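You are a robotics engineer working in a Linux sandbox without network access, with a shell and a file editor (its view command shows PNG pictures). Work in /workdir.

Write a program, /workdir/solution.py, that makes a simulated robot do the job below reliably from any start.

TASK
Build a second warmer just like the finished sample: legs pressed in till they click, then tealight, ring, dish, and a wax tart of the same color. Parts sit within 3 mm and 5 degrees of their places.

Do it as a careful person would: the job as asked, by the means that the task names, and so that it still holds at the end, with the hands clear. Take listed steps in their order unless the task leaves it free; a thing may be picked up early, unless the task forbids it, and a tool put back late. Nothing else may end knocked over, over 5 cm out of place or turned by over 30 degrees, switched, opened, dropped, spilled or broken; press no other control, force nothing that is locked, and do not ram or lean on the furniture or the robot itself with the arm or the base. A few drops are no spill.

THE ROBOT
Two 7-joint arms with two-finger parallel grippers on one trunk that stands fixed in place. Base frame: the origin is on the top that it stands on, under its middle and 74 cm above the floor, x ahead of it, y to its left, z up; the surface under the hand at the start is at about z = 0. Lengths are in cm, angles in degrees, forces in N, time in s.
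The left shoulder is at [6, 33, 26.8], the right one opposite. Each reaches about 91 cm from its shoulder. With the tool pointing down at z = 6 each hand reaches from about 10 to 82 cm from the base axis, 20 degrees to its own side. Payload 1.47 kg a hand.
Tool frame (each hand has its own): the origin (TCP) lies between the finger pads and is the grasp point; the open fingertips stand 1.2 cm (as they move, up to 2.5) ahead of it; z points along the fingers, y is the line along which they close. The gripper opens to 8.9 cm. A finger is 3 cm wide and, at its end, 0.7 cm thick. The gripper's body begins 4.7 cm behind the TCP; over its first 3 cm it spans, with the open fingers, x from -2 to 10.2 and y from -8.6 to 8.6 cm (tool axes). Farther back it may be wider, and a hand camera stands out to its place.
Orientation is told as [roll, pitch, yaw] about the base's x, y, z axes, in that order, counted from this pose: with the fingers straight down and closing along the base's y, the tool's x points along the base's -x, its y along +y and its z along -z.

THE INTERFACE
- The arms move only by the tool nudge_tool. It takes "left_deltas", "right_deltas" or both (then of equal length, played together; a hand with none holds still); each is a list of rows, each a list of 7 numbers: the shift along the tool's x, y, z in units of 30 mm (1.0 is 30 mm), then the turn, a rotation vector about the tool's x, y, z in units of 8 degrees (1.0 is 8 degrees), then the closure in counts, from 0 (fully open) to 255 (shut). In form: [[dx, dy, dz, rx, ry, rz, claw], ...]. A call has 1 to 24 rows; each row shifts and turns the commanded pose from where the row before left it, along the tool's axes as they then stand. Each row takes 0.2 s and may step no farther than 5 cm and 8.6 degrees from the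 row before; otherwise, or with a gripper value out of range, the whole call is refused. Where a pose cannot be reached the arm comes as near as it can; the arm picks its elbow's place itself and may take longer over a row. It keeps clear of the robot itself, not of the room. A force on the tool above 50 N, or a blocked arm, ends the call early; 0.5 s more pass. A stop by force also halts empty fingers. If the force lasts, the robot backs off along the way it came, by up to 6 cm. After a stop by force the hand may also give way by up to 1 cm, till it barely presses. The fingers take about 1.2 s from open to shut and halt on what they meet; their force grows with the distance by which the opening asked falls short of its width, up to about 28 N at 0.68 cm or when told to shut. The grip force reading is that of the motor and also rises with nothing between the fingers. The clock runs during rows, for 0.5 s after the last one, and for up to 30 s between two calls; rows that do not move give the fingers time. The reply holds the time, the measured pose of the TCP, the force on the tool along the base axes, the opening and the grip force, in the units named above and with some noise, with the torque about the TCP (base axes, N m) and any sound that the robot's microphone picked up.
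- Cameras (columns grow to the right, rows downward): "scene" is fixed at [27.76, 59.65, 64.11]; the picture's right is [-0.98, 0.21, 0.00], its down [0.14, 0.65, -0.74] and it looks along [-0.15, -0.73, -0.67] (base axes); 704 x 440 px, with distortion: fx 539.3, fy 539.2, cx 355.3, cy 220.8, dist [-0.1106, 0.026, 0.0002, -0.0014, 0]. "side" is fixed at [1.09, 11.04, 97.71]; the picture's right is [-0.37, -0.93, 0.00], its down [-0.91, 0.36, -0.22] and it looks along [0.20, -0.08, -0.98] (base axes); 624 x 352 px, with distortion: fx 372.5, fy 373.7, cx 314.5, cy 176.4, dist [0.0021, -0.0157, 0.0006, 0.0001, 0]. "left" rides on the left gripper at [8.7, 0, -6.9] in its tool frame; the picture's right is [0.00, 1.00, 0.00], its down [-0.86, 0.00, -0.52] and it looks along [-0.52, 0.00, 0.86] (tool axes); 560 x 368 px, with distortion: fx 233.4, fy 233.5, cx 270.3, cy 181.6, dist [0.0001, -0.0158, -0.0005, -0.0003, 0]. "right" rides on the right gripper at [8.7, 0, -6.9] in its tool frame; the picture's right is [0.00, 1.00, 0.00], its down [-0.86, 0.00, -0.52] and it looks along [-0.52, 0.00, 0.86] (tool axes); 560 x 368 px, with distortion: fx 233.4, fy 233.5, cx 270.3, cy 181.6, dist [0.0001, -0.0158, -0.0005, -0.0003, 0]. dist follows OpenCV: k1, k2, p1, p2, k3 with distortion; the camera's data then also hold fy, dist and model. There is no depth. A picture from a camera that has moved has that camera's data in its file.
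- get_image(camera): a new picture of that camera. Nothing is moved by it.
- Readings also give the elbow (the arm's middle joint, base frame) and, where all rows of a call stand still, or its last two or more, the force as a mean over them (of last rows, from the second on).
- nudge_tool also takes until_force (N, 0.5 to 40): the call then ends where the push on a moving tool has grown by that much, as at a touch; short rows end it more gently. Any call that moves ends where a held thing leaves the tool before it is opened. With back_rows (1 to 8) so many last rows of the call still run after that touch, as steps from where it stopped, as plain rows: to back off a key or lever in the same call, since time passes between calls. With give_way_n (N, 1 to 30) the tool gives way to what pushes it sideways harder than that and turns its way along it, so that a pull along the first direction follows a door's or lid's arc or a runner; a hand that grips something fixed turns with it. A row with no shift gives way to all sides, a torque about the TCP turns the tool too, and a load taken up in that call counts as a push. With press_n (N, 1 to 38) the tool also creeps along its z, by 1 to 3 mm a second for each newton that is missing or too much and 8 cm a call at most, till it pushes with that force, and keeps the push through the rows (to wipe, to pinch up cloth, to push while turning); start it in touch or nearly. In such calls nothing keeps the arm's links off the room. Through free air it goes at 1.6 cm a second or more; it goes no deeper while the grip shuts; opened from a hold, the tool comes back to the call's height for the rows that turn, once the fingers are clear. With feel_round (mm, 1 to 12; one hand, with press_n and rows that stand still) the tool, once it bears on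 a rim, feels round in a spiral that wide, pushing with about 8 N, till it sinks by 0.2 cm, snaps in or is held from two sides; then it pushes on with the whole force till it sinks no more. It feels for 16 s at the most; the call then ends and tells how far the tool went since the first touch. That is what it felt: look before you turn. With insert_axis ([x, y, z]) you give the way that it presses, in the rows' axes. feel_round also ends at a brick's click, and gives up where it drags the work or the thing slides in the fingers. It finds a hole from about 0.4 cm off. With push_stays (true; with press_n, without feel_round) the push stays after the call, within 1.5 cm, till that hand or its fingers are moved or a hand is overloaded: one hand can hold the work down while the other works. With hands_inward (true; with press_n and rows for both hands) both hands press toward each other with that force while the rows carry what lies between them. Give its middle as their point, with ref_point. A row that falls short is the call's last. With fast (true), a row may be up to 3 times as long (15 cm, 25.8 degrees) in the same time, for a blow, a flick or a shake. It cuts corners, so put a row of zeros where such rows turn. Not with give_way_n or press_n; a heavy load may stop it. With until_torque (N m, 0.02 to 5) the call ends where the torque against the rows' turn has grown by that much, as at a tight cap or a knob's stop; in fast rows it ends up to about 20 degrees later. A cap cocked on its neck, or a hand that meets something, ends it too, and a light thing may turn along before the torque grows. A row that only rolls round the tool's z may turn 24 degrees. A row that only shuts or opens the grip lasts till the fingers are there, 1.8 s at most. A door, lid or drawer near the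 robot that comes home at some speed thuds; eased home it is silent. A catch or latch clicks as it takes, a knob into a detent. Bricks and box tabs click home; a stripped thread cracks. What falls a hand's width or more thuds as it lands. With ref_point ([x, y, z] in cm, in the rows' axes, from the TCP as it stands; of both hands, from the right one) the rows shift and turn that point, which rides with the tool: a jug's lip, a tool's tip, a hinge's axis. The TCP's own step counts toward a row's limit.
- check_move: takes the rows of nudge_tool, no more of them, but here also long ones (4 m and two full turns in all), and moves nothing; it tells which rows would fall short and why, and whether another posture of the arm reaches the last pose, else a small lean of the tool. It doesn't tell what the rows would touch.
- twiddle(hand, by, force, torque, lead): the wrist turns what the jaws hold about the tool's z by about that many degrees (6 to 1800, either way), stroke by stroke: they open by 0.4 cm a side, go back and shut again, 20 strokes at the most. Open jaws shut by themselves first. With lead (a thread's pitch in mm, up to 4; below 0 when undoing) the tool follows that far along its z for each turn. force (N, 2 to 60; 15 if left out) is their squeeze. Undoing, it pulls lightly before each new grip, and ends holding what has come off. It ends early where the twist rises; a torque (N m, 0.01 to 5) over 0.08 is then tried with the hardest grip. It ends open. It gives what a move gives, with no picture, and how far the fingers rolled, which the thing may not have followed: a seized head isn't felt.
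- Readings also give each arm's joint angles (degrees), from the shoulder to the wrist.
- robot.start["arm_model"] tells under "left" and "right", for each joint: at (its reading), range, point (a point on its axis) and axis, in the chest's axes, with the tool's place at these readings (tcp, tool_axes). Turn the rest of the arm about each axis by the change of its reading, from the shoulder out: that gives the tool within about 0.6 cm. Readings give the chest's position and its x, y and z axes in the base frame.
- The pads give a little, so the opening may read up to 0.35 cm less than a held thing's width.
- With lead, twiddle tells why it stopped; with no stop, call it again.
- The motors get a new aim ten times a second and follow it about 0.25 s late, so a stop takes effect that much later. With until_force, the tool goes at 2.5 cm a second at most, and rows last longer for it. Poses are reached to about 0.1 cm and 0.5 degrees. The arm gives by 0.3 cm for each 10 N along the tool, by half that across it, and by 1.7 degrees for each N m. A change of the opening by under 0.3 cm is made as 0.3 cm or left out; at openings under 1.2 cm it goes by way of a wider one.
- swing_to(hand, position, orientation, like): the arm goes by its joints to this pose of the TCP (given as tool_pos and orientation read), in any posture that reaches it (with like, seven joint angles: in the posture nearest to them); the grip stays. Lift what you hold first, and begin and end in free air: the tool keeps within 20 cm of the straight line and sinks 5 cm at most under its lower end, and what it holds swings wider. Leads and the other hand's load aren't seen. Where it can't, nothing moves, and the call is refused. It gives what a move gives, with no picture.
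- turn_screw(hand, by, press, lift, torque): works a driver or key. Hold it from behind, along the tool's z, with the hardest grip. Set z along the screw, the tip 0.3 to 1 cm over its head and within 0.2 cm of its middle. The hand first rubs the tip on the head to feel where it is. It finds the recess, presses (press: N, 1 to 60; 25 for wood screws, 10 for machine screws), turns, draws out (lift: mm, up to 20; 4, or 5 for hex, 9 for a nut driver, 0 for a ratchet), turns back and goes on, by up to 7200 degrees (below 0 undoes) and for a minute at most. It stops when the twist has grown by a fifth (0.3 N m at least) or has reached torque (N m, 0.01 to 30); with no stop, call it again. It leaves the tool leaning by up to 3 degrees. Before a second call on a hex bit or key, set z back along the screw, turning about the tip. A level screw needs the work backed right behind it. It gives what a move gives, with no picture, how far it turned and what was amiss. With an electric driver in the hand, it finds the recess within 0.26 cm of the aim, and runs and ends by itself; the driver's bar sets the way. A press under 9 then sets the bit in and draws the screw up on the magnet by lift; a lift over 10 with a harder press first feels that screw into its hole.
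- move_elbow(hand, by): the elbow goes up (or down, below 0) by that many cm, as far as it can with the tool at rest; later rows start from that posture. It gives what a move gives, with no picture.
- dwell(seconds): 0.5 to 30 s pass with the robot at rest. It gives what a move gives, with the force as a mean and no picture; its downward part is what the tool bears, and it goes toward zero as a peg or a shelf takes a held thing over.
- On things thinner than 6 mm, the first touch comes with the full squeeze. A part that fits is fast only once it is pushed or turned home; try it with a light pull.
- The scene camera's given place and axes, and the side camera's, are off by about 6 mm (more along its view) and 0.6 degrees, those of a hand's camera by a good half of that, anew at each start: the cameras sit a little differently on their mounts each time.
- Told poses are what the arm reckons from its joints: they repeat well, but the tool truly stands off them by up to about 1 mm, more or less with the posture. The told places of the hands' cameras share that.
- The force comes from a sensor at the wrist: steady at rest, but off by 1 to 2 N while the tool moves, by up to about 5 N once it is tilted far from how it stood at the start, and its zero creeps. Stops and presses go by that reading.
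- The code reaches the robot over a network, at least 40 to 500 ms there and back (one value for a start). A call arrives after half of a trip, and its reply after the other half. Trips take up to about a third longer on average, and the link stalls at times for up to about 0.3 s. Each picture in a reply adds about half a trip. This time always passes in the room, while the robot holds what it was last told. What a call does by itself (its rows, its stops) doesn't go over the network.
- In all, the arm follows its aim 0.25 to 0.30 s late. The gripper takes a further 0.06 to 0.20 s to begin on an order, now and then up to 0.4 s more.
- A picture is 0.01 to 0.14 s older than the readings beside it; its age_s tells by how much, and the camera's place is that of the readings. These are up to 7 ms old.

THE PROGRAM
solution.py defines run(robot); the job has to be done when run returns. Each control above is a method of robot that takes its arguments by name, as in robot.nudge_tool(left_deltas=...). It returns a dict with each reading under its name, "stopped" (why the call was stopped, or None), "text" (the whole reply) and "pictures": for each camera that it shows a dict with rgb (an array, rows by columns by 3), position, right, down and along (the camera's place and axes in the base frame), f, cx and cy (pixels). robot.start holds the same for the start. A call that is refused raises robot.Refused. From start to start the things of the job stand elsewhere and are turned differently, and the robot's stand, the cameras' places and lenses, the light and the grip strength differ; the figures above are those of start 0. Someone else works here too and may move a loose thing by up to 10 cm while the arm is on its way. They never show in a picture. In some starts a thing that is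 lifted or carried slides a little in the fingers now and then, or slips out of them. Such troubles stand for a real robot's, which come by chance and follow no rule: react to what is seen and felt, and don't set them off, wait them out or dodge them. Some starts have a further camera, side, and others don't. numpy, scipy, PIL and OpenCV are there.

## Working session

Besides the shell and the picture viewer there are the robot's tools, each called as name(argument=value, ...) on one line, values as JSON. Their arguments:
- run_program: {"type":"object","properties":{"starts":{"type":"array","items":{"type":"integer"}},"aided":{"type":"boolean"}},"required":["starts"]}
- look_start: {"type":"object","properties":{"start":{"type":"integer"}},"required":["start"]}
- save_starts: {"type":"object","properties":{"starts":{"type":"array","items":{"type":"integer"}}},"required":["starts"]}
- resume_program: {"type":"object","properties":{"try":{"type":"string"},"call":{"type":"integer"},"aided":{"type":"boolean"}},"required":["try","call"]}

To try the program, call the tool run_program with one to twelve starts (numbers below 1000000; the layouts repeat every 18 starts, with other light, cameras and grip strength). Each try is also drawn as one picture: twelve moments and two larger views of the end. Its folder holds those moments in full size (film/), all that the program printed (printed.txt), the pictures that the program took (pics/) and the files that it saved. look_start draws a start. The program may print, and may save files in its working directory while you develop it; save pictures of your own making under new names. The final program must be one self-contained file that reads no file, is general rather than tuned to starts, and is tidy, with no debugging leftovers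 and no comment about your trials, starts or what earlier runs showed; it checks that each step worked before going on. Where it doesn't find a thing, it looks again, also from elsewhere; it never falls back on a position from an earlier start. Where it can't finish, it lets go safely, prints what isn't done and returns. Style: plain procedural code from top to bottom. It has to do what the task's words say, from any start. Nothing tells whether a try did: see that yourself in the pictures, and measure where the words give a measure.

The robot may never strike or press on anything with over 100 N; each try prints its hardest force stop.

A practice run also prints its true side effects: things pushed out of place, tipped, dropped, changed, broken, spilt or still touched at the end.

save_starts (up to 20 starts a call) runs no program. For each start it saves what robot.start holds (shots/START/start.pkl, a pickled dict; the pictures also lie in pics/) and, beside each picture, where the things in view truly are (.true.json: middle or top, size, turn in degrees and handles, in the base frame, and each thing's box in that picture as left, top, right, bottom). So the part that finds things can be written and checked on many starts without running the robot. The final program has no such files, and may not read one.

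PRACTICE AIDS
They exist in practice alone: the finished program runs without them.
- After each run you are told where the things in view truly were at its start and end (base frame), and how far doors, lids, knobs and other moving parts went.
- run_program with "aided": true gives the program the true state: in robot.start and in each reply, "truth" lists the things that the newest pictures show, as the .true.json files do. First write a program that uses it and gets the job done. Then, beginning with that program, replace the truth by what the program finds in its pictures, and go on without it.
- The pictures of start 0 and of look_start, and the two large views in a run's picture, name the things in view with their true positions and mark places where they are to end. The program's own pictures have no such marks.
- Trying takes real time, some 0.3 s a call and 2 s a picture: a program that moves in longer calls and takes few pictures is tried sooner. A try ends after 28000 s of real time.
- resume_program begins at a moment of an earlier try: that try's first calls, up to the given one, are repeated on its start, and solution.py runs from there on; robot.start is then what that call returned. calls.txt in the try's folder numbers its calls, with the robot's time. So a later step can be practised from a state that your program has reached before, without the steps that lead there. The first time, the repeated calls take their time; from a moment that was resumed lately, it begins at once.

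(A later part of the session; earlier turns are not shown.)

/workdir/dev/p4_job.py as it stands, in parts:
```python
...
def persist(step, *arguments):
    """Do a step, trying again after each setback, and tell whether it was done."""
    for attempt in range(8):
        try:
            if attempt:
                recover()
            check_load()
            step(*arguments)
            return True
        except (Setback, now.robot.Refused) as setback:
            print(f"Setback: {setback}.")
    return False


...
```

```bash
cd /workdir && for r in 035 036 037 049 050 051 054; do for d in runs/${r}_start*; do s=$(grep -v "is built" $d/printed.txt | sed 's/Setback: //' | tr '\n' ' ' | cut -c1-200); [ -n "$s" ] && echo "$(basename $d): $s"; done; done; sed -n 1,370p dev/p2_see.py | grep -n "^def " ; grep -n "^def " dev/p3_plan.py
```

```text
035_start120: the ring slipped out of the fingers. the ring did not sit right. 
035_start123: no view of the place could be reached. the fingers did not close on the tealight. the tealight could not be brought to the warmer. the fingers did not get round the ring. the fingers did not get round
036_start126: the tealight did not go into its seat. the fingers did not get round the dish. the fingers did not get round the dish. 
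036_start127: the leg slipped out of the fingers. 
036_start130: the fingers did not close on the tealight. 
036_start131: the leg slipped out of the fingers. the tart slipped out of the fingers. 
036_start133: the right arm fell short of its goal. 
037_start134: the fingers did not close on the tart. 
037_start136: the leg did not go into its seat. 
037_start141: no view of the place could be reached. the right arm fell short of its goal. the right arm fell short of its goal. the right arm fell short of its goal. the right arm fell short of its goal. the right
037_start143: the ring did not go into its seat. the dish slipped out of the fingers. the dish was not found. the dish was not found. the dish is no longer where it was. the dish was not found. the dish was not fou
049_start145: the leg slipped out of the fingers. 
049_start146: the fingers did not close on the tealight. the fingers did not get round the tealight. 
049_start147: the dish is no longer where it was. 
049_start148: the fingers did not close on the dish. 
049_start152: the leg slipped out of the fingers. the leg slipped out of the fingers. 
049_start153: the leg slipped out of the fingers. the leg has dropped into a hole of the base. 
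049_start154: the leg slipped out of the fingers. the leg did not go into its seat. the leg did not go into its seat. the leg did not go into its seat. the leg did not go into its seat. the leg did not go into its 
050_start156: the dish slipped out of the fingers. 
050_start158: the fingers did not close on the tart. 
050_start159: the fingers did not close on the ring. 
050_start160: the fingers did not close on the dish. 
050_start161: the fingers did not close on the tart. 
050_start162: the fingers did not close on the tealight. the dish slipped out of the fingers. 
050_start165: the fingers did not close on the tealight. 
051_start171: the views of the base do not agree. the leg did not go into its seat. 
051_start172: the leg slipped out of the fingers. the right arm fell short of its goal. the right arm fell short of its goal. the leg slipped out of the fingers. the leg slipped out of the fingers. the tealight cou
051_start174: the dish slipped out of the fingers. 
051_start177: the fingers did not close on the ring. the fingers did not close on the tart. 
051_start178: the dish slipped out of the fingers. 
054_start180: the fingers did not get round the tart. the tart slipped out of the fingers. 
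054_start181: the tart slipped out of the fingers. 
054_start183: the fingers did not close on the dish. 
054_start184: the fingers did not get round the dish. 
054_start188: the fingers did not close on the tart. 
054_start189: the ring did not go into its seat. the ring slipped out of the fingers. the ring did not sit right. 
054_start191: the ring slipped out of the fingers. the ring did not sit right. the ring was not found. the ring was not found. the ring was not found. the ring was not found. the ring was not found. the ring was no
5:def take_picture(hand):
10:def develop(hand, shot, tool, width):
36:def camera_pose(picture, mount=None):
41:def project(picture, points, mount=None):
54:def cover(picture, points):
59:def pick(image, pixels):
65:def ramp(values, low, high):
69:def channel(picture, name):
76:def surface(picture, name):
105:def disc(inner, outer):
112:def grid_around(middle, reach):
118:def likeness(picture, zones, grid):
133:def spot(name, pictures, middle=(35, 0), reach=100):
146:def brass_bar(picture, middle, reach):
161:def cross_bars(pictures, bars):
171:def clutter(pictures, points, name="bare"):
181:def map_bulky_things(pictures, known):
194:def wax_color(pictures, position):
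210:def circle(radius, height):
215:def cylinder(radius, bottom, top):
219:def outline(picture, pose, points):
236:def visible_marks(picture, edges, pose):
257:def contrast(run, offsets):
265:def pull_in(runs, reach):
274:def match(edges, pictures, pose, reach):
278:def trace(run, shift, reach):
289:def fit(edges, pictures, guesses, spread, reach=12):
296:def fit_any_turn(edges, pictures, guesses, spread, most=60):
306:def refine(edges, pictures, guess, spread, reach, calibrate=False):
351:def look(hand):
5:def hand_boxes(width):
16:def hand_corners(pose, width):
22:def lowest_tip(pose, width):
27:def off_the_table(pose, width):
32:def leg_balls():
37:def obstacles(without=None):
52:def tight_obstacles():
60:def room_around(points, balls):
64:def clearance(pose, width, balls):
70:def load_points(hand, pose):
78:def room_for(hand, pose):
84:def bulk_distance(points):
89:def hazard(hand, pose, width, balls):
108:def route(hand, start, goal):
136:def safe_height(hand, pose, balls):
147:def detour(hand, start, goal):
156:def shortfall(hand, poses):
166:def checked_route(hand, goal, then=()):
178:def get_clear(hand):
200:def travel(hand, poses):
214:def raise_elbow(hand):
219:def unwind(hand):
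228:def park(hand):
245:def out_of_reach(text):
252:def other_hand(hand):
256:def make_room(hand):
261:def go_to(hand, goal, then=(), width=None):
273:def effort(hand, pose):
281:def at_wind(wind):
286:def from_side(target, side):
291:def look_at(target, distance, hands=HANDS, view_cost=effort):
310:def shortlist(choices, count=25):
```

```bash
cd /workdir && cat dev/ed.py; cat dev/lab.py | head -40; sed -n '/^def refine/,/^def spot/p' dev/p2_see.py | head -120; sed -n '/^def look(/,/^def look_at/p' dev/p3_plan.py dev/p2_see.py
```

```text
P0,P1,P2,P3,P4,P9=[f'/workdir/dev/{n}.py' for n in ('p0_head','p1_motion','p2_see','p3_plan','p4_job','p9_dev')]
def sub(p,a,b,n=1):
    s=open(p).read(); assert a in s,(p,a); open(p,'w').write(s.replace(a,b) if n==0 else s.replace(a,b,n))
def redef(p,name,new):
    "replace one top-level function"
    import re
    s=open(p).read(); m=re.search(r'^def '+name+r'\(.*?(?=^\S|\Z)',s,re.S|re.M) 
    a=s.index('def '+name+'('); rest=s[a:]; m=re.search(r'\n\n\n(?=\S)',rest); b=a+m.start()+1 if m else len(s)
    open(p,'w').write(s[:a]+(new.strip('\n')+'\n' if new.strip() else '')+(s[b:] if new.strip() else s[b+2:]))
import sys,os; sys.path.insert(0,'/workdir/dev')
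from ds import *
exec(compile(''.join(open(f'/workdir/dev/{n}.py').read() for n in ('p0_head','p1_motion','p2_see','p3_plan','p4_job') if os.path.exists(f'/workdir/dev/{n}.py')),'sol','exec'))
np.set_printoptions(precision=2,suppress=True,linewidth=170)
NAME={'base':'warmer base','ring':'warmer ring','dish':'warmer dish','tealight':'tall tealight','tart':'pink wax tart','sample':'sample warmer'}
def reset():
    now.mount={}; now.failures=[]; now.load=None; now.searched=[]; now.misses=[]; now.parking=list(PARKING); now.drops=[]; now.spares=[]
    for h in HANDS: now.mount[h]=np.zeros(6)
    now.wax=np.array([-0.03,0.38])
def dv(d):
    p=develop(d['hand'],d,d['tool'],d['opening']); p.rgb=d['rgb']; p.raw=d; return p
def tpose(t):
    return np.array([*t['centre'][:2],t['centre'][2]-t['size'][2]/2]),turn('z',t['yaw']+90)
def overlay(p,edges,pose,n=400,pad=1.3):
    runs=visible_marks(p,edges,pose)
    if not runs: return np.zeros((n,n,3),np.uint8)
    px=np.vstack([r.pixels for r in runs]); c=(px.min(0)+px.max(0))/2; r=(px.max(0)-px.min(0)).max()/2*pad+3; k=n/2/r
    M=np.array([[1/k,0,c[0]-r],[0,1/k,c[1]-r]]); im=cv2.warpAffine(p.rgb[...,::-1].copy(),M,(n,n),flags=cv2.INTER_CUBIC|cv2.WARP_INVERSE_MAP)
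    for run in runs:
        trace(run,np.zeros(2),2)
        for q,f,t in zip(run.pixels,run.found,run.trust):
            cv2.circle(im,tuple(np.round((q-c+r)*k*4).astype(int)),5,(0,255,0),-1,cv2.LINE_AA,2)
            if t>0.3: cv2.circle(im,tuple(np.round((f-c+r)*k*4).astype(int)),4,(0,0,255),-1,cv2.LINE_AA,2)
    return im
reset()
import pickle
def shots(run): return pickle.load(open(f'/workdir/runs/{run}/data.pkl','rb'))
def state(d):
    now.mount[d['hand']]=d['mount']; now.base=d['base']; now.filled=d['filled']; now.placed=d['placed']
    if d['wax'] is not None: now.wax=d['wax']
    return dv(d)
def grey(a): return cv2.cvtColor(np.uint8(np.clip(a,0,1)*255),cv2.COLOR_GRAY2BGR)
def note(*a,truth=None): pass
def world(run,i,first=0):
    "state of the program at picture i, with the survey that begins at picture `first`"
    D=shots(run); now.overview=[state(d) for d in D[first:first+8]]
    now.sample=spot('sample',now.overview)[0][1]; now.base=D[i]['base']; now.filled=D[first]['filled']
    now.standing=[p for s,p in spot('leg',now.overview) if s>0.3 and is_loose(p,'leg')]
    now.bulk=map_bulky_things(now.overview,[now.sample,now.base[0]])
    for d in D[:i+1]: now.mount[d['hand']]=d['mount']
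def refine(edges, pictures, guess, spread, reach, calibrate=False):
    """spread tells how far the guess may be off: three shifts and three turns, by the base axes.
    With calibrate, the mount of the pictures' camera is fitted too."""
    scale = np.r_[spread[:3], np.radians(spread[3:]), calibrate * MOUNT_SPREAD, np.full(len(edges), 0.4)]
    values, free = np.zeros(len(scale)), np.flatnonzero(scale)

    def pose_at(values):
        change = values[:6] * scale[:6]
        return guess[0] + change[:3], spin(change[3:]) @ guess[1]

    def misses(values):
        pose, change = pose_at(values), values * scale
        mount = change[6:12] if calibrate else None
        return np.concatenate([((project(run.picture, place(pose, run.marks), mount) - run.found) * run.normals).sum(1)
                               + change[12 + edges.index(run.edge)] for run in runs])

    for window in (5, 4, 3, 2, 2):
        runs = []
        for picture in pictures:
            seen = visible_marks(picture, edges, pose_at(values))
            shift = pull_in(seen, reach)[1] if window == 5 else np.zeros(2)
            for run in seen:
                trace(run, shift, window)
            runs += seen
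        if not runs:
            return 0.0, guess
        trust = np.concatenate([run.trust * run.edge.weight for run in runs])
        miss = misses(values)
        slopes = np.stack([(misses(values + 1e-3 * np.eye(len(scale))[k]) - miss) / 1e-3 for k in free], 1)
        step = np.zeros(len(free))
        for slack in np.array([100, 1, 0.5, 0.3, 0.2, 0.2]) * window:
            weighted = slopes.T * trust / (1 + ((miss + slopes @ step) / slack) ** 2)
            step = -np.linalg.solve(weighted @ slopes + np.eye(len(free)), weighted @ miss + values[free])
        values[free] += step
        values[12:] = np.clip(values[12:], -2, 2)
        if calibrate:
            now.mount[pictures[0].hand] = values[6:12] * scale[6:12]
    now.swell = values[12:] * 0.4  # dev
    weights, off_axis = (np.concatenate([np.full(len(run.marks), value(run.edge)) for run in runs])
                         for value in (lambda edge: edge.weight, lambda edge: any(edge.at[:2])))
    found = trust * (np.abs(misses(values)) < 0.9)
    shares = [found[group].sum() / (weights[group].sum() + 5) for group in (off_axis, ~off_axis) if group.any()]
    return float(min(found.sum() / (weights.sum() + 5), 1.5 * min(shares))), pose_at(values)


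def look(hand):
    """Take a picture.  Where the hand holds a part, see how that sits by now, and blank it out."""
    picture, load = take_picture(hand), now.load
    if load and load.hand == hand:
        part, expected = PARTS[load.kind], chain(picture.tool, load.pose)
        guesses = [raised(expected, -slide) for slide in np.arange(0, part.depth + 0.5, 0.4)]
        quality, pose = fit(EDGES[load.kind], [picture], guesses, PLAY_IN_FINGERS[load.kind], 4)
        as_taken = chain(picture.tool, load.taken)
        # Seen from nearly end on, a leg that sits a little aside looks as if it had slid up, which it cannot.
        if load.kind == "leg" and is_upright(load.source) and pose[0][2] > as_taken[0][2] + 0.1:
            quality, pose = fit(EDGES["leg"], [picture], [as_taken], (0.15, 0.15, 0, 1, 1, 0), 4)
        if load.kind == "ring" and quality < 0.65:
            guesses += [(expected[0], spin(0.2 * heading(way)) @ expected[1]) for way in range(0, 360, 45)]
            wider = fit_any_turn(EDGES["ring"], [picture], guesses, (0.5, 0.5, 0.5, 8, 8, 8))
            quality, pose = wider if wider[0] > quality else (quality, pose)
        note("load", load.kind, quality, pose[0] - expected[0], "in tool", chain(inverse(picture.tool), pose)[0], pose[0], truth=load.kind)  # dev
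        if quality > 0.4 and (load.kind == "leg" or is_upright(load.source)):
            load.pose = chain(inverse(picture.tool), pose)
        cover(picture, place(pose, cylinder(part.radius + 0.2, 0, part.height)))
    return picture
def look(hand):
    """Take a picture.  Where the hand holds a part, see how that sits by now, and blank it out."""
    picture, load = take_picture(hand), now.load
    if load and load.hand == hand:
        part, expected = PARTS[load.kind], chain(picture.tool, load.pose)
        guesses = [raised(expected, -slide) for slide in np.arange(0, part.depth + 0.5, 0.4)]
        quality, pose = fit(EDGES[load.kind], [picture], guesses, PLAY_IN_FINGERS[load.kind], 4)
        as_taken = chain(picture.tool, load.taken)
        # Seen from nearly end on, a leg that sits a little aside looks as if it had slid up, which it cannot.
        if load.kind == "leg" and is_upright(load.source) and pose[0][2] > as_taken[0][2] + 0.1:
            quality, pose = fit(EDGES["leg"], [picture], [as_taken], (0.15, 0.15, 0, 1, 1, 0), 4)
        if load.kind == "ring" and quality < 0.65:
            guesses += [(expected[0], spin(0.2 * heading(way)) @ expected[1]) for way in range(0, 360, 45)]
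            wider = fit_any_turn(EDGES["ring"], [picture], guesses, (0.5, 0.5, 0.5, 8, 8, 8))
            quality, pose = wider if wider[0] > quality else (quality, pose)
        note("load", load.kind, quality, pose[0] - expected[0], "in tool", chain(inverse(picture.tool), pose)[0], pose[0], truth=load.kind)  # dev
        if quality > 0.4 and (load.kind == "leg" or is_upright(load.source)):
            load.pose = chain(inverse(picture.tool), pose)
        cover(picture, place(pose, cylinder(part.radius + 0.2, 0, part.height)))
    return picture
```

```bash
cd /workdir && sed -n 1,106p dev/p3_plan.py; sed -n 261,317p dev/p3_plan.py
```

```text
# ---------------------------------------------------------------- keeping clear

def hand_boxes(width):
    """The hand as boxes in the tool frame: their middles and half sizes."""
    half, tip = width / 2, tip_length(width)
    spans = [(-1.6, 1.6, half, half + 0.8, tip - 1.3, tip), (-1.6, 1.6, half, half + 1.9, tip - 4.6, tip - 1.3),
             (-1.4, 1.4, half, half / 2 + 5.3, -4.7, tip - 4), (-2, 2.9, 0, 5.4, -8, -4.7),
             (-5.6, 5.5, 0, 5.4, -28, -8), (7.4, 11.3, 0, 1.5, -9.5, -6.3), (3, 9, 0, 1.2, -12, -8.5)]
    spans = np.reshape(spans, (-1, 3, 2))
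    middles, halves = spans.mean(2), np.diff(spans)[..., 0] / 2
    return np.vstack([middles, middles * [1, -1, 1]]), np.vstack([halves, halves])


def hand_corners(pose, width):
    middles, halves = hand_boxes(width)
    signs = np.array(list(product((-1, 1), repeat=3)))
    return place(pose, (middles[:, None] + halves[:, None] * signs).reshape(-1, 3))


def lowest_tip(pose, width):
    """The height of the lowest corner of the fingertips."""
    return place(pose, list(product((-1.6, 1.6), (-width / 2 - 0.8, width / 2 + 0.8), [tip_length(width)])))[:, 2].min()


def off_the_table(pose, width):
    """The pose, raised as far as needed for the fingertips to stay clear of the table."""
    return raised(pose, max(0, 0.12 - lowest_tip(pose, width)))


def leg_balls():
    return [(*place(now.base, HOLES[hole] + height * UP), 0.8)
            for hole in now.filled for height in (2.9, 4.2, 5.7, 7.2, 8.7, 10.2)]


def obstacles(without=None):
    """The tall things that are known, as balls (x, y, z, radius), but for those at one position."""
    def balls(position, levels, size):
        return [(*(position + point), size) for level in levels for point in circle(*level)[::3 if level[0] else 60]]

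    levels = [(0, height) for height in (2.6, 4, 5.5, 7, 8.5, 9.8)]
    things = [(leg, balls(leg * [1, 1, 0], levels, 0.8)) for leg in now.standing]
    levels = [(7.5, 3), (4.6, 6), (3.6, 9), (3.6, 11.5), (3.6, 14.2), (1.5, 14.2)]
    things.append((now.sample, balls(now.sample, levels, 1.3)))
    levels = [(4.6, 1.5), (2, 1.5)] + [(3.6, 10), (1.5, 10.5)] * ("ring" in now.placed)
    things.append((now.base[0], balls(now.base[0], levels, 1.0) + leg_balls()))
    kept = [ball for position, group in things if without is None or gap(position, without) > 2 for ball in group]
    return np.vstack([ROBOT_BALLS, np.reshape(kept, (-1, 4))])


def tight_obstacles():
    """The same without the margins round low things, for work on a leg that has rolled up to one."""
    balls = obstacles()
    balls = balls[(balls[:, 2] > 3.5) | (np.linalg.norm(balls[:, :2] - now.sample[:2], axis=1) > 8)]
    balls[balls[:, 2] < 2, 3] -= 0.4
    return balls


def room_around(points, balls):
    return (np.linalg.norm(points[..., None, :] - balls[:, :3], axis=-1) - balls[:, 3]).min()


def clearance(pose, width, balls):
    middles, halves = hand_boxes(width)
    outside = np.abs(place(inverse(pose), balls[:, :3])[:, None] - middles) - halves
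    return (np.linalg.norm(np.maximum(outside, 0), axis=-1).min(1) - balls[:, 3]).min()


def load_points(hand, pose):
    """Points round what the hand holds, if anything, with the hand at this pose."""
    if not now.load or now.load.hand != hand:
        return np.zeros((0, 3))
    part = PARTS[now.load.kind]
    return place(chain(pose, now.load.pose), cylinder(part.radius, 0, part.height)[::10])


def room_for(hand, pose):
    """How far the hand and its load are from the known things at this pose."""
    balls = obstacles()
    return min(clearance(pose, opening(hand), balls), room_around(np.vstack([pose[0], load_points(hand, pose)]), balls))


def bulk_distance(points):
    cells = (points[:, :2] - np.array(WORK_AREA)[:, 0]) / CELL
    return ndimage.map_coordinates(now.bulk, cells.T, order=0, mode="nearest")


def hazard(hand, pose, width, balls):
    """The cost of a pose, from its strain and from how near the hand comes to other things."""
    cost = strain(hand, pose)
    if cost == np.inf:
        return cost
    corners, wrist = hand_corners(pose, width), wrist_balls(hand, pose)
    room = min(clearance(pose, width, balls), room_around(wrist, balls) - WRIST_RADIUS)
    if room < 0.4 or corners[:, 2].min() < 0.05:
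        return np.inf
    bulk_room = min(np.maximum(bulk_distance(points), points[:, 2] - BULK_HEIGHT).min() - radius
                    for points, radius in ((corners, 0), (wrist, WRIST_RADIUS)))
    for other, failed in now.failures:
        apart = np.linalg.norm(failed[0] - pose[0])
        cost += 3 * (other == hand and apart < 5 and np.trace(failed[1].T @ pose[1]) > 2.6) + 3 * (apart < 1.2)
    return cost + 0.6 * max(0, 2.5 - room) + np.clip(3 - bulk_room, 0, 16)


# ---------------------------------------------------------------- travelling
def go_to(hand, goal, then=(), width=None):
    """Go to the goal if that and the further poses are in reach, and tell whether they are.
    On the way, the fingers can be set to a width."""
    make_room(hand)
    poses = checked_route(hand, goal, then)
    if poses and width is not None:
        now.claw[hand] = closure(width)
    if poses:
        travel(hand, poses)
    return bool(poses)


def effort(hand, pose):
    """A small cost for getting to a pose, so that near ones and the hand at work come first."""
    wind = wrist_wind(hand, pose)
    if hand in now.parked:
        return 2.5 + abs(wind - 180) / 300
    return abs(wind - wrist_wind(hand, now.aim[hand])) / 400 + abs(wind - 180) / 300


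def at_wind(wind):
    """A cost for views, which favors those with the wrist at this turn."""
    return lambda hand, pose: abs(wrist_wind(hand, pose) - wind) / 30


def from_side(target, side):
    """A cost for views, which favors those from this side of the target."""
    return lambda hand, pose: effort(hand, pose) + max(0, 10 - (place(pose, CAMERA_AT) - target) @ side) / 3


def look_at(target, distance, hands=HANDS, view_cost=effort):
    """Take a picture of the target from about this distance."""
    balls, views = obstacles(), []
    blocking = obstacles(without=target)
    for hand, yaw, lean, farther in product(hands, range(0, 360, 15), (0, 15, 30, -15), (0, 6, 14, 24)):
        axes = tool_axes(yaw, lean)
        pose = target - axes @ (CAMERA_AT + CAMERA_ALONG * (distance + farther)), axes
        cost = hazard(hand, pose, opening(hand), balls)
        if cost < np.inf and clearance(pose, opening(hand), balls) > 1.5:
            sight = np.linspace(target, place(pose, CAMERA_AT), 15)[2:]
            cost += abs(lean) / 15 + farther / 5 + max(0, 3 - room_around(sight, blocking))
            cost += max(0, 24 - gap(backed(pose, 15)[0], SHOULDER[other_hand(hand)])) / 1.5
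            views.append((cost + view_cost(hand, pose), hand, pose))
    for _, hand, pose in shortlist(views):
        if go_to(hand, pose):
            return look(hand)
    out_of_reach("no view of the place could be reached")


def shortlist(choices, count=25):
    """The cheapest of each hand's choices (cost, hand, ...), spread out, the better hand's first."""
    choices = sorted((choice for choice in choices if choice[0] < np.inf), key=lambda choice: choice[0])
    listed = []
    for hand in dict.fromkeys(choice[1] for choice in choices):
        own = [choice for choice in choices if choice[1] == hand]
        listed += [own[rank - 1] for rank in np.unique(np.geomspace(1, len(own), count).round().astype(int))]
    return listed
```

```bash
cd /workdir && grep -h "seated\|perched\|LOOP" runs/067_start191/log.txt runs/068_start191/log.txt | cut -c1-170
```

```text
503 #9 seated ring 0.13 [0.14 -0.30 -0.03] 3.97 [24.31 -8.30 9.61]  | err [2.51 3.60 7.01] tilt 25 yaw 115
510 #11 seated ring 0.17 [0.04 -0.06 -0.00] 2.78 [24.20 -8.04 9.63]  | err [2.40 3.86 7.03] tilt 25 yaw 115
522 #13 seated ring 0.10 [-0.29 0.10 -0.02] 3.71 [23.88 -7.88 9.61]  | err [2.08 4.02 7.01] tilt 25 yaw 115
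533 #15 seated ring 0.12 [-0.02 -0.32 -0.04] 2.56 [24.16 -8.29 9.61]  | err [2.36 3.61 7.01] tilt 25 yaw 115
537 #16 perched ring 0.67 [-0.53 -4.17 2.65] 25.20 [21.96 -11.56 2.68]  | err [0.16 0.34 0.08] tilt 25 yaw 115
552 #18 seated ring 0.13 [0.10 -0.37 -0.01] 3.26 [24.27 -8.35 9.61]  | err [2.47 3.55 7.01] tilt 25 yaw 115
560 #20 seated ring 0.18 [0.14 -0.02 -0.03] 3.40 [24.29 -8.01 9.54]  | err [2.49 3.89 6.94] tilt 25 yaw 115
568 #21 seated ring 0.09 [-0.23 0.00 -0.02] 4.94 [23.92 -7.98 9.55]  | err [2.12 3.92 6.95] tilt 25 yaw 115
579 #23 seated ring 0.13 [-0.03 -0.36 -0.05] 3.95 [24.20 -8.36 9.63]  | err [2.40 3.54 7.03] tilt 25 yaw 115
583 #24 perched ring 0.65 [-0.58 -4.18 2.64] 25.16 [21.97 -11.57 2.70]  | err [0.17 0.33 0.10] tilt 25 yaw 115
610 #26 seated ring 0.15 [0.10 -0.24 -0.04] 6.79 [24.31 -8.23 9.62]  | err [2.51 3.67 7.02] tilt 25 yaw 115
618 #28 seated ring 0.14 [0.05 -0.03 -0.00] 0.99 [24.23 -8.03 9.57]  | err [2.43 3.87 6.97] tilt 25 yaw 115
627 #29 seated ring 0.10 [-0.35 0.04 -0.04] 2.69 [23.83 -7.96 9.54]  | err [2.03 3.94 6.94] tilt 25 yaw 115
637 #31 seated ring 0.15 [0.05 -0.36 -0.06] 3.99 [24.27 -8.33 9.60]  | err [2.47 3.57 7.00] tilt 25 yaw 115
641 #32 perched ring 0.67 [-0.59 -4.24 2.62] 25.02 [21.92 -11.59 2.68]  | err [0.12 0.31 0.08] tilt 25 yaw 115
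690 #35 seated tealight 0.54 [0.03 -0.07 0.01] 2.20 [24.25 -8.09 1.71]  | err [0.05 0.11 0.06] tilt 0 yaw 70
734 #39 seated ring 0.83 [-0.00 -0.02 0.03] 0.81 [24.21 -7.98 9.63]  | err [0.01 0.12 0.03] tilt 0 yaw 95
734 #39 LOOP end True 235 s ring[ 0.  -0.1 10. ] tilt 0 z [9.6, 10.4] teal[ 0.1 -0.2  2.7] tilt 0 z [1.6, 3.7] 
761 #41 LOOP drop h 3.62 off [0.13 -0.17] rot [-2.19 -1.04 -12.20] -> ring[ 0.8 -0.  11.3] tilt 0 z [10.9, 11.7] 
772 #42 seated ring 0.50 [0.79 0.52 0.11] 7.34 [25.00 -7.41 9.74]  | err [0.10 0.89 -1.16] tilt 0 yaw 85
776 #43 seated ring 0.47 [-0.22 -0.07 0.08] 5.27 [24.22 -7.94 9.67]  | err [-0.68 0.36 -1.23] tilt 0 yaw 85
785 #44 seated ring 0.38 [1.16 -0.73 0.15] 7.29 [25.60 -8.60 9.74]  | err [0.70 -0.30 -1.16] tilt 0 yaw 85
796 #46 seated ring 0.23 [-0.01 -0.63 -0.04] 3.41 [24.20 -8.61 9.59]  | err [-0.70 -0.31 -1.31] tilt 0 yaw 85
800 #47 perched ring 0.83 [0.80 0.18 10.93] 0.15 [24.97 -8.12 10.96]  | err [0.07 0.18 0.06] tilt 0 yaw 85
837 #50 seated tealight 0.80 [-0.07 -0.07 -0.02] 2.17 [24.14 -8.05 1.70]  | err [0.04 0.05 0.05] tilt 0 yaw 69
881 #54 seated ring 0.86 [0.01 0.00 0.02] 0.84 [24.20 -7.92 9.62]  | err [0.00 0.18 0.02] tilt 0 yaw 95
881 #54 LOOP end True 131 s ring[ 0.1 -0.2 10. ] tilt 0 z [9.6, 10.4] teal[-0.  -0.2  2.7] tilt 0 z [1.6, 3.7] 
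907 #56 LOOP drop h 7.46 off [1.00 0.07] rot [-2.82 -2.25 -6.68] -> {} 
917 #57 seated ring 0.12 [0.08 -0.25 -0.06] 5.73 [24.32 -8.11 9.51] 
921 #58 seated ring 0.17 [-0.06 -0.04 0.02] 2.14 [24.17 -7.93 9.58] 
930 #59 seated ring 0.16 [-0.37 0.07 -0.06] 3.46 [23.92 -7.86 9.54] 
936 #60 seated ring 0.13 [0.00 -0.30 -0.05] 3.82 [24.28 -8.12 9.53] 
936 #60 perched ring 0.15 [-3.83 0.07 1.57] 23.74 [20.82 -6.16 1.55] 
942 #61 seated tealight 0.76 [-0.03 -0.09 -0.01] 1.13 [24.23 -8.00 1.71] 
989 #65 seated ring 0.86 [-0.02 -0.00 0.01] 0.75 [24.21 -7.84 9.63]  | err [0.01 0.16 0.03] tilt 180 yaw 35
989 #65 LOOP end True 93 s ring[ 0.  -0.2 10. ] tilt 180 z [9.6, 10.4] teal[ 0.1 -0.3  2.7] tilt 0 z [1.6, 3.7] 
1014 #67 LOOP drop h 9.50 off [-0.12 0.14] rot [-1.91 7.66 -2.00] -> ring[ 0.4  0.2 10.9] tilt 169 z [9.4, 12.5] 
1022 #68 seated ring 0.57 [0.26 0.57 0.18] 9.55 [24.41 -7.25 9.79]  | err [-0.19 0.55 -0.71] tilt 169 yaw 41
1030 #70 seated ring 0.57 [0.04 0.29 0.15] 8.44 [24.20 -7.44 9.73]  | err [-0.40 0.36 -0.77] tilt 169 yaw 41
1038 #71 seated ring 0.23 [0.24 0.24 -0.01] 5.13 [24.43 -7.60 9.64]  | err [-0.17 0.20 -0.86] tilt 169 yaw 41
1045 #72 seated ring 0.59 [0.55 0.53 0.14] 9.26 [24.73 -7.21 9.78]  | err [0.13 0.59 -0.72] tilt 169 yaw 41
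1045 #72 perched ring 0.83 [0.41 0.22 10.61] 11.43 [24.65 -7.72 10.65]  | err [0.05 0.08 0.15] tilt 169 yaw 41
1089 #75 seated tealight 0.69 [-0.06 -0.04 -0.01] 1.31 [24.20 -7.70 1.66]  | err [-0.00 0.20 0.01] tilt 0 yaw 70
1135 #79 seated ring 0.86 [-0.00 -0.01 0.02] 0.86 [24.21 -7.66 9.57]  | err [0.01 0.24 -0.03] tilt 180 yaw 35
1135 #79 LOOP end True 131 s ring[ 0.1 -0.2 10. ] tilt 180 z [9.6, 10.4] teal[ 0.1 -0.2  2.7] tilt 0 z [1.6, 3.7] 
1160 #81 LOOP drop h 9.30 off [0.16 -0.15] rot [-1.46 4.32 19.35] -> ring[-2.6  4.3  2.7] tilt 155 z [-0.4, 5.8] 
1169 #82 seated ring 0.26 [0.08 -0.32 -0.07] 7.61 [24.21 -7.91 9.51]  | err [0.51 -5.21 7.21] tilt 155 yaw 2
1173 #83 seated ring 0.19 [-0.05 -0.13 -0.00] 1.97 [24.11 -7.76 9.59]  | err [0.41 -5.06 7.29] tilt 155 yaw 2
1182 #84 seated ring 0.10 [-0.33 0.04 -0.02] 2.38 [23.83 -7.59 9.57]  | err [0.13 -4.89 7.27] tilt 155 yaw 2
1193 #86 seated ring 0.23 [0.03 -0.28 -0.05] 4.81 [24.19 -7.89 9.55]  | err [0.49 -5.19 7.25] tilt 155 yaw 2
1193 #86 perched ring 0.74 [-2.31 4.31 2.42] 25.41 [23.78 -2.73 2.42]  | err [0.08 -0.03 0.12] tilt 155 yaw 2
1256 #89 seated tealight 0.89 [0.01 0.01 -0.01] 2.44 [24.19 -7.80 1.64]  | err [0.09 0.00 -0.01] tilt 0 yaw 70
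1301 #93 seated ring 0.87 [0.01 -0.01 0.04] 0.82 [24.22 -7.86 9.55]  | err [0.02 -0.06 -0.05] tilt 180 yaw 36
1301 #93 LOOP end True 151 s ring[-0.  0. 10.] tilt 180 z [9.6, 10.4] teal[-0.1 -0.   2.7] tilt 0 z [1.6, 3.7] 
477 #11 LOOP drop h 8.50 off [-0.05 0.50] rot [5.27 -13.13 -0.05] -> dish[-0.1 -0.1 10.1] tilt 0 z [8.8, 11.4] 
487 #12 seated dish 0.95 [0.02 -0.01 -0.02] 0.54 [24.26 -8.22 8.86]  | err [0.16 0.08 0.06] tilt 0 yaw 113
492 #13 seated dish 0.92 [-0.01 -0.01 -0.01] 0.06 [24.18 -8.20 8.84]  | err [0.08 0.10 0.04] tilt 0 yaw 113
492 #13 LOOP end True 60 s dish[-0.  -0.1 10.1] tilt 0 z [8.8, 11.4] ring[ 0. -0. 10.] tilt 0 z [9.6, 10.4] 
517 #15 LOOP drop h 8.50 off [0.04 -0.48] rot [1.93 1.88 15.76] -> dish[-0.  -0.  10.1] tilt 0 z [8.8, 11.4] 
527 #16 seated dish 0.92 [0.03 -0.01 0.01] 0.38 [24.27 -8.22 8.76]  | err [0.07 -0.02 -0.04] tilt 0 yaw 6
532 #17 seated dish 0.92 [-0.00 0.01 -0.00] 0.12 [24.26 -8.17 8.79]  | err [0.06 0.03 -0.01] tilt 0 yaw 6
532 #17 LOOP end True 26 s dish[-0.  -0.1 10.1] tilt 0 z [8.8, 11.4] ring[-0.  -0.1 10. ] tilt 0 z [9.6, 10.4] 
558 #19 LOOP drop h 7.09 off [-0.45 0.68] rot [-15.33 8.81 -3.30] -> dish[-0.1  0.  10.1] tilt 0 z [8.8, 11.4] 
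569 #20 seated dish 0.93 [0.02 0.01 0.01] 0.30 [24.22 -8.12 8.72]  | err [0.02 -0.02 -0.08] tilt 0 yaw 112
574 #21 seated dish 0.91 [0.00 0.02 0.03] 0.34 [24.28 -8.16 8.68]  | err [0.08 -0.06 -0.12] tilt 0 yaw 112
574 #21 LOOP end True 26 s dish[-0.1  0.  10.1] tilt 0 z [8.8, 11.4] ring[-0.1 -0.1 10. ] tilt 0 z [9.6, 10.4] 
599 #23 LOOP drop h 6.52 off [-0.20 0.11] rot [-0.88 11.86 -18.30] -> dish[-0.  -0.  10.1] tilt 0 z [8.8, 11.4] 
610 #24 seated dish 0.95 [0.04 -0.01 0.03] 0.46 [24.32 -8.24 8.68]  | err [0.02 -0.04 -0.12] tilt 0 yaw 92
614 #25 seated dish 0.89 [0.02 0.01 -0.00] 0.35 [24.35 -8.19 8.81]  | err [0.05 0.01 0.01] tilt 0 yaw 92
614 #25 LOOP end True 25 s dish[-0.  -0.  10.1] tilt 0 z [8.8, 11.4] ring[-0.1 -0.1 10. ] tilt 0 z [9.6, 10.4] 
640 #27 LOOP drop h 8.22 off [0.23 -0.64] rot [-2.75 1.68 -14.84] -> dish[-0.2  0.2 10.1] tilt 0 z [8.8, 11.4] 
649 #28 seated dish 0.94 [0.02 0.01 0.02] 0.43 [24.27 -8.07 8.72]  | err [0.07 -0.07 -0.08] tilt 0 yaw 77
654 #29 seated dish 0.92 [0.01 0.01 0.02] 0.22 [24.29 -8.02 8.71]  | err [0.09 -0.02 -0.09] tilt 0 yaw 77
654 #29 LOOP end True 24 s dish[-0.1 -0.  10.1] tilt 0 z [8.8, 11.4] ring[-0.  -0.1 10. ] tilt 0 z [9.6, 10.4] 
681 #31 LOOP drop h 3.59 off [0.30 0.29] rot [-4.70 -3.82 -1.22] -> dish[-0.1  0.  10.1] tilt 0 z [8.8, 11.4] 
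692 #32 seated dish 0.95 [0.02 0.01 0.03] 0.14 [24.28 -8.09 8.67]  | err [0.08 0.01 -0.13] tilt 0 yaw 79
696 #33 seated dish 0.93 [0.01 0.02 0.03] 0.22 [24.34 -8.13 8.66]  | err [0.14 -0.03 -0.14] tilt 0 yaw 79
696 #33 LOOP end True 27 s dish[-0.1 -0.  10.1] tilt 0 z [8.8, 11.4] ring[-0.1 -0.  10. ] tilt 0 z [9.6, 10.4] 
```

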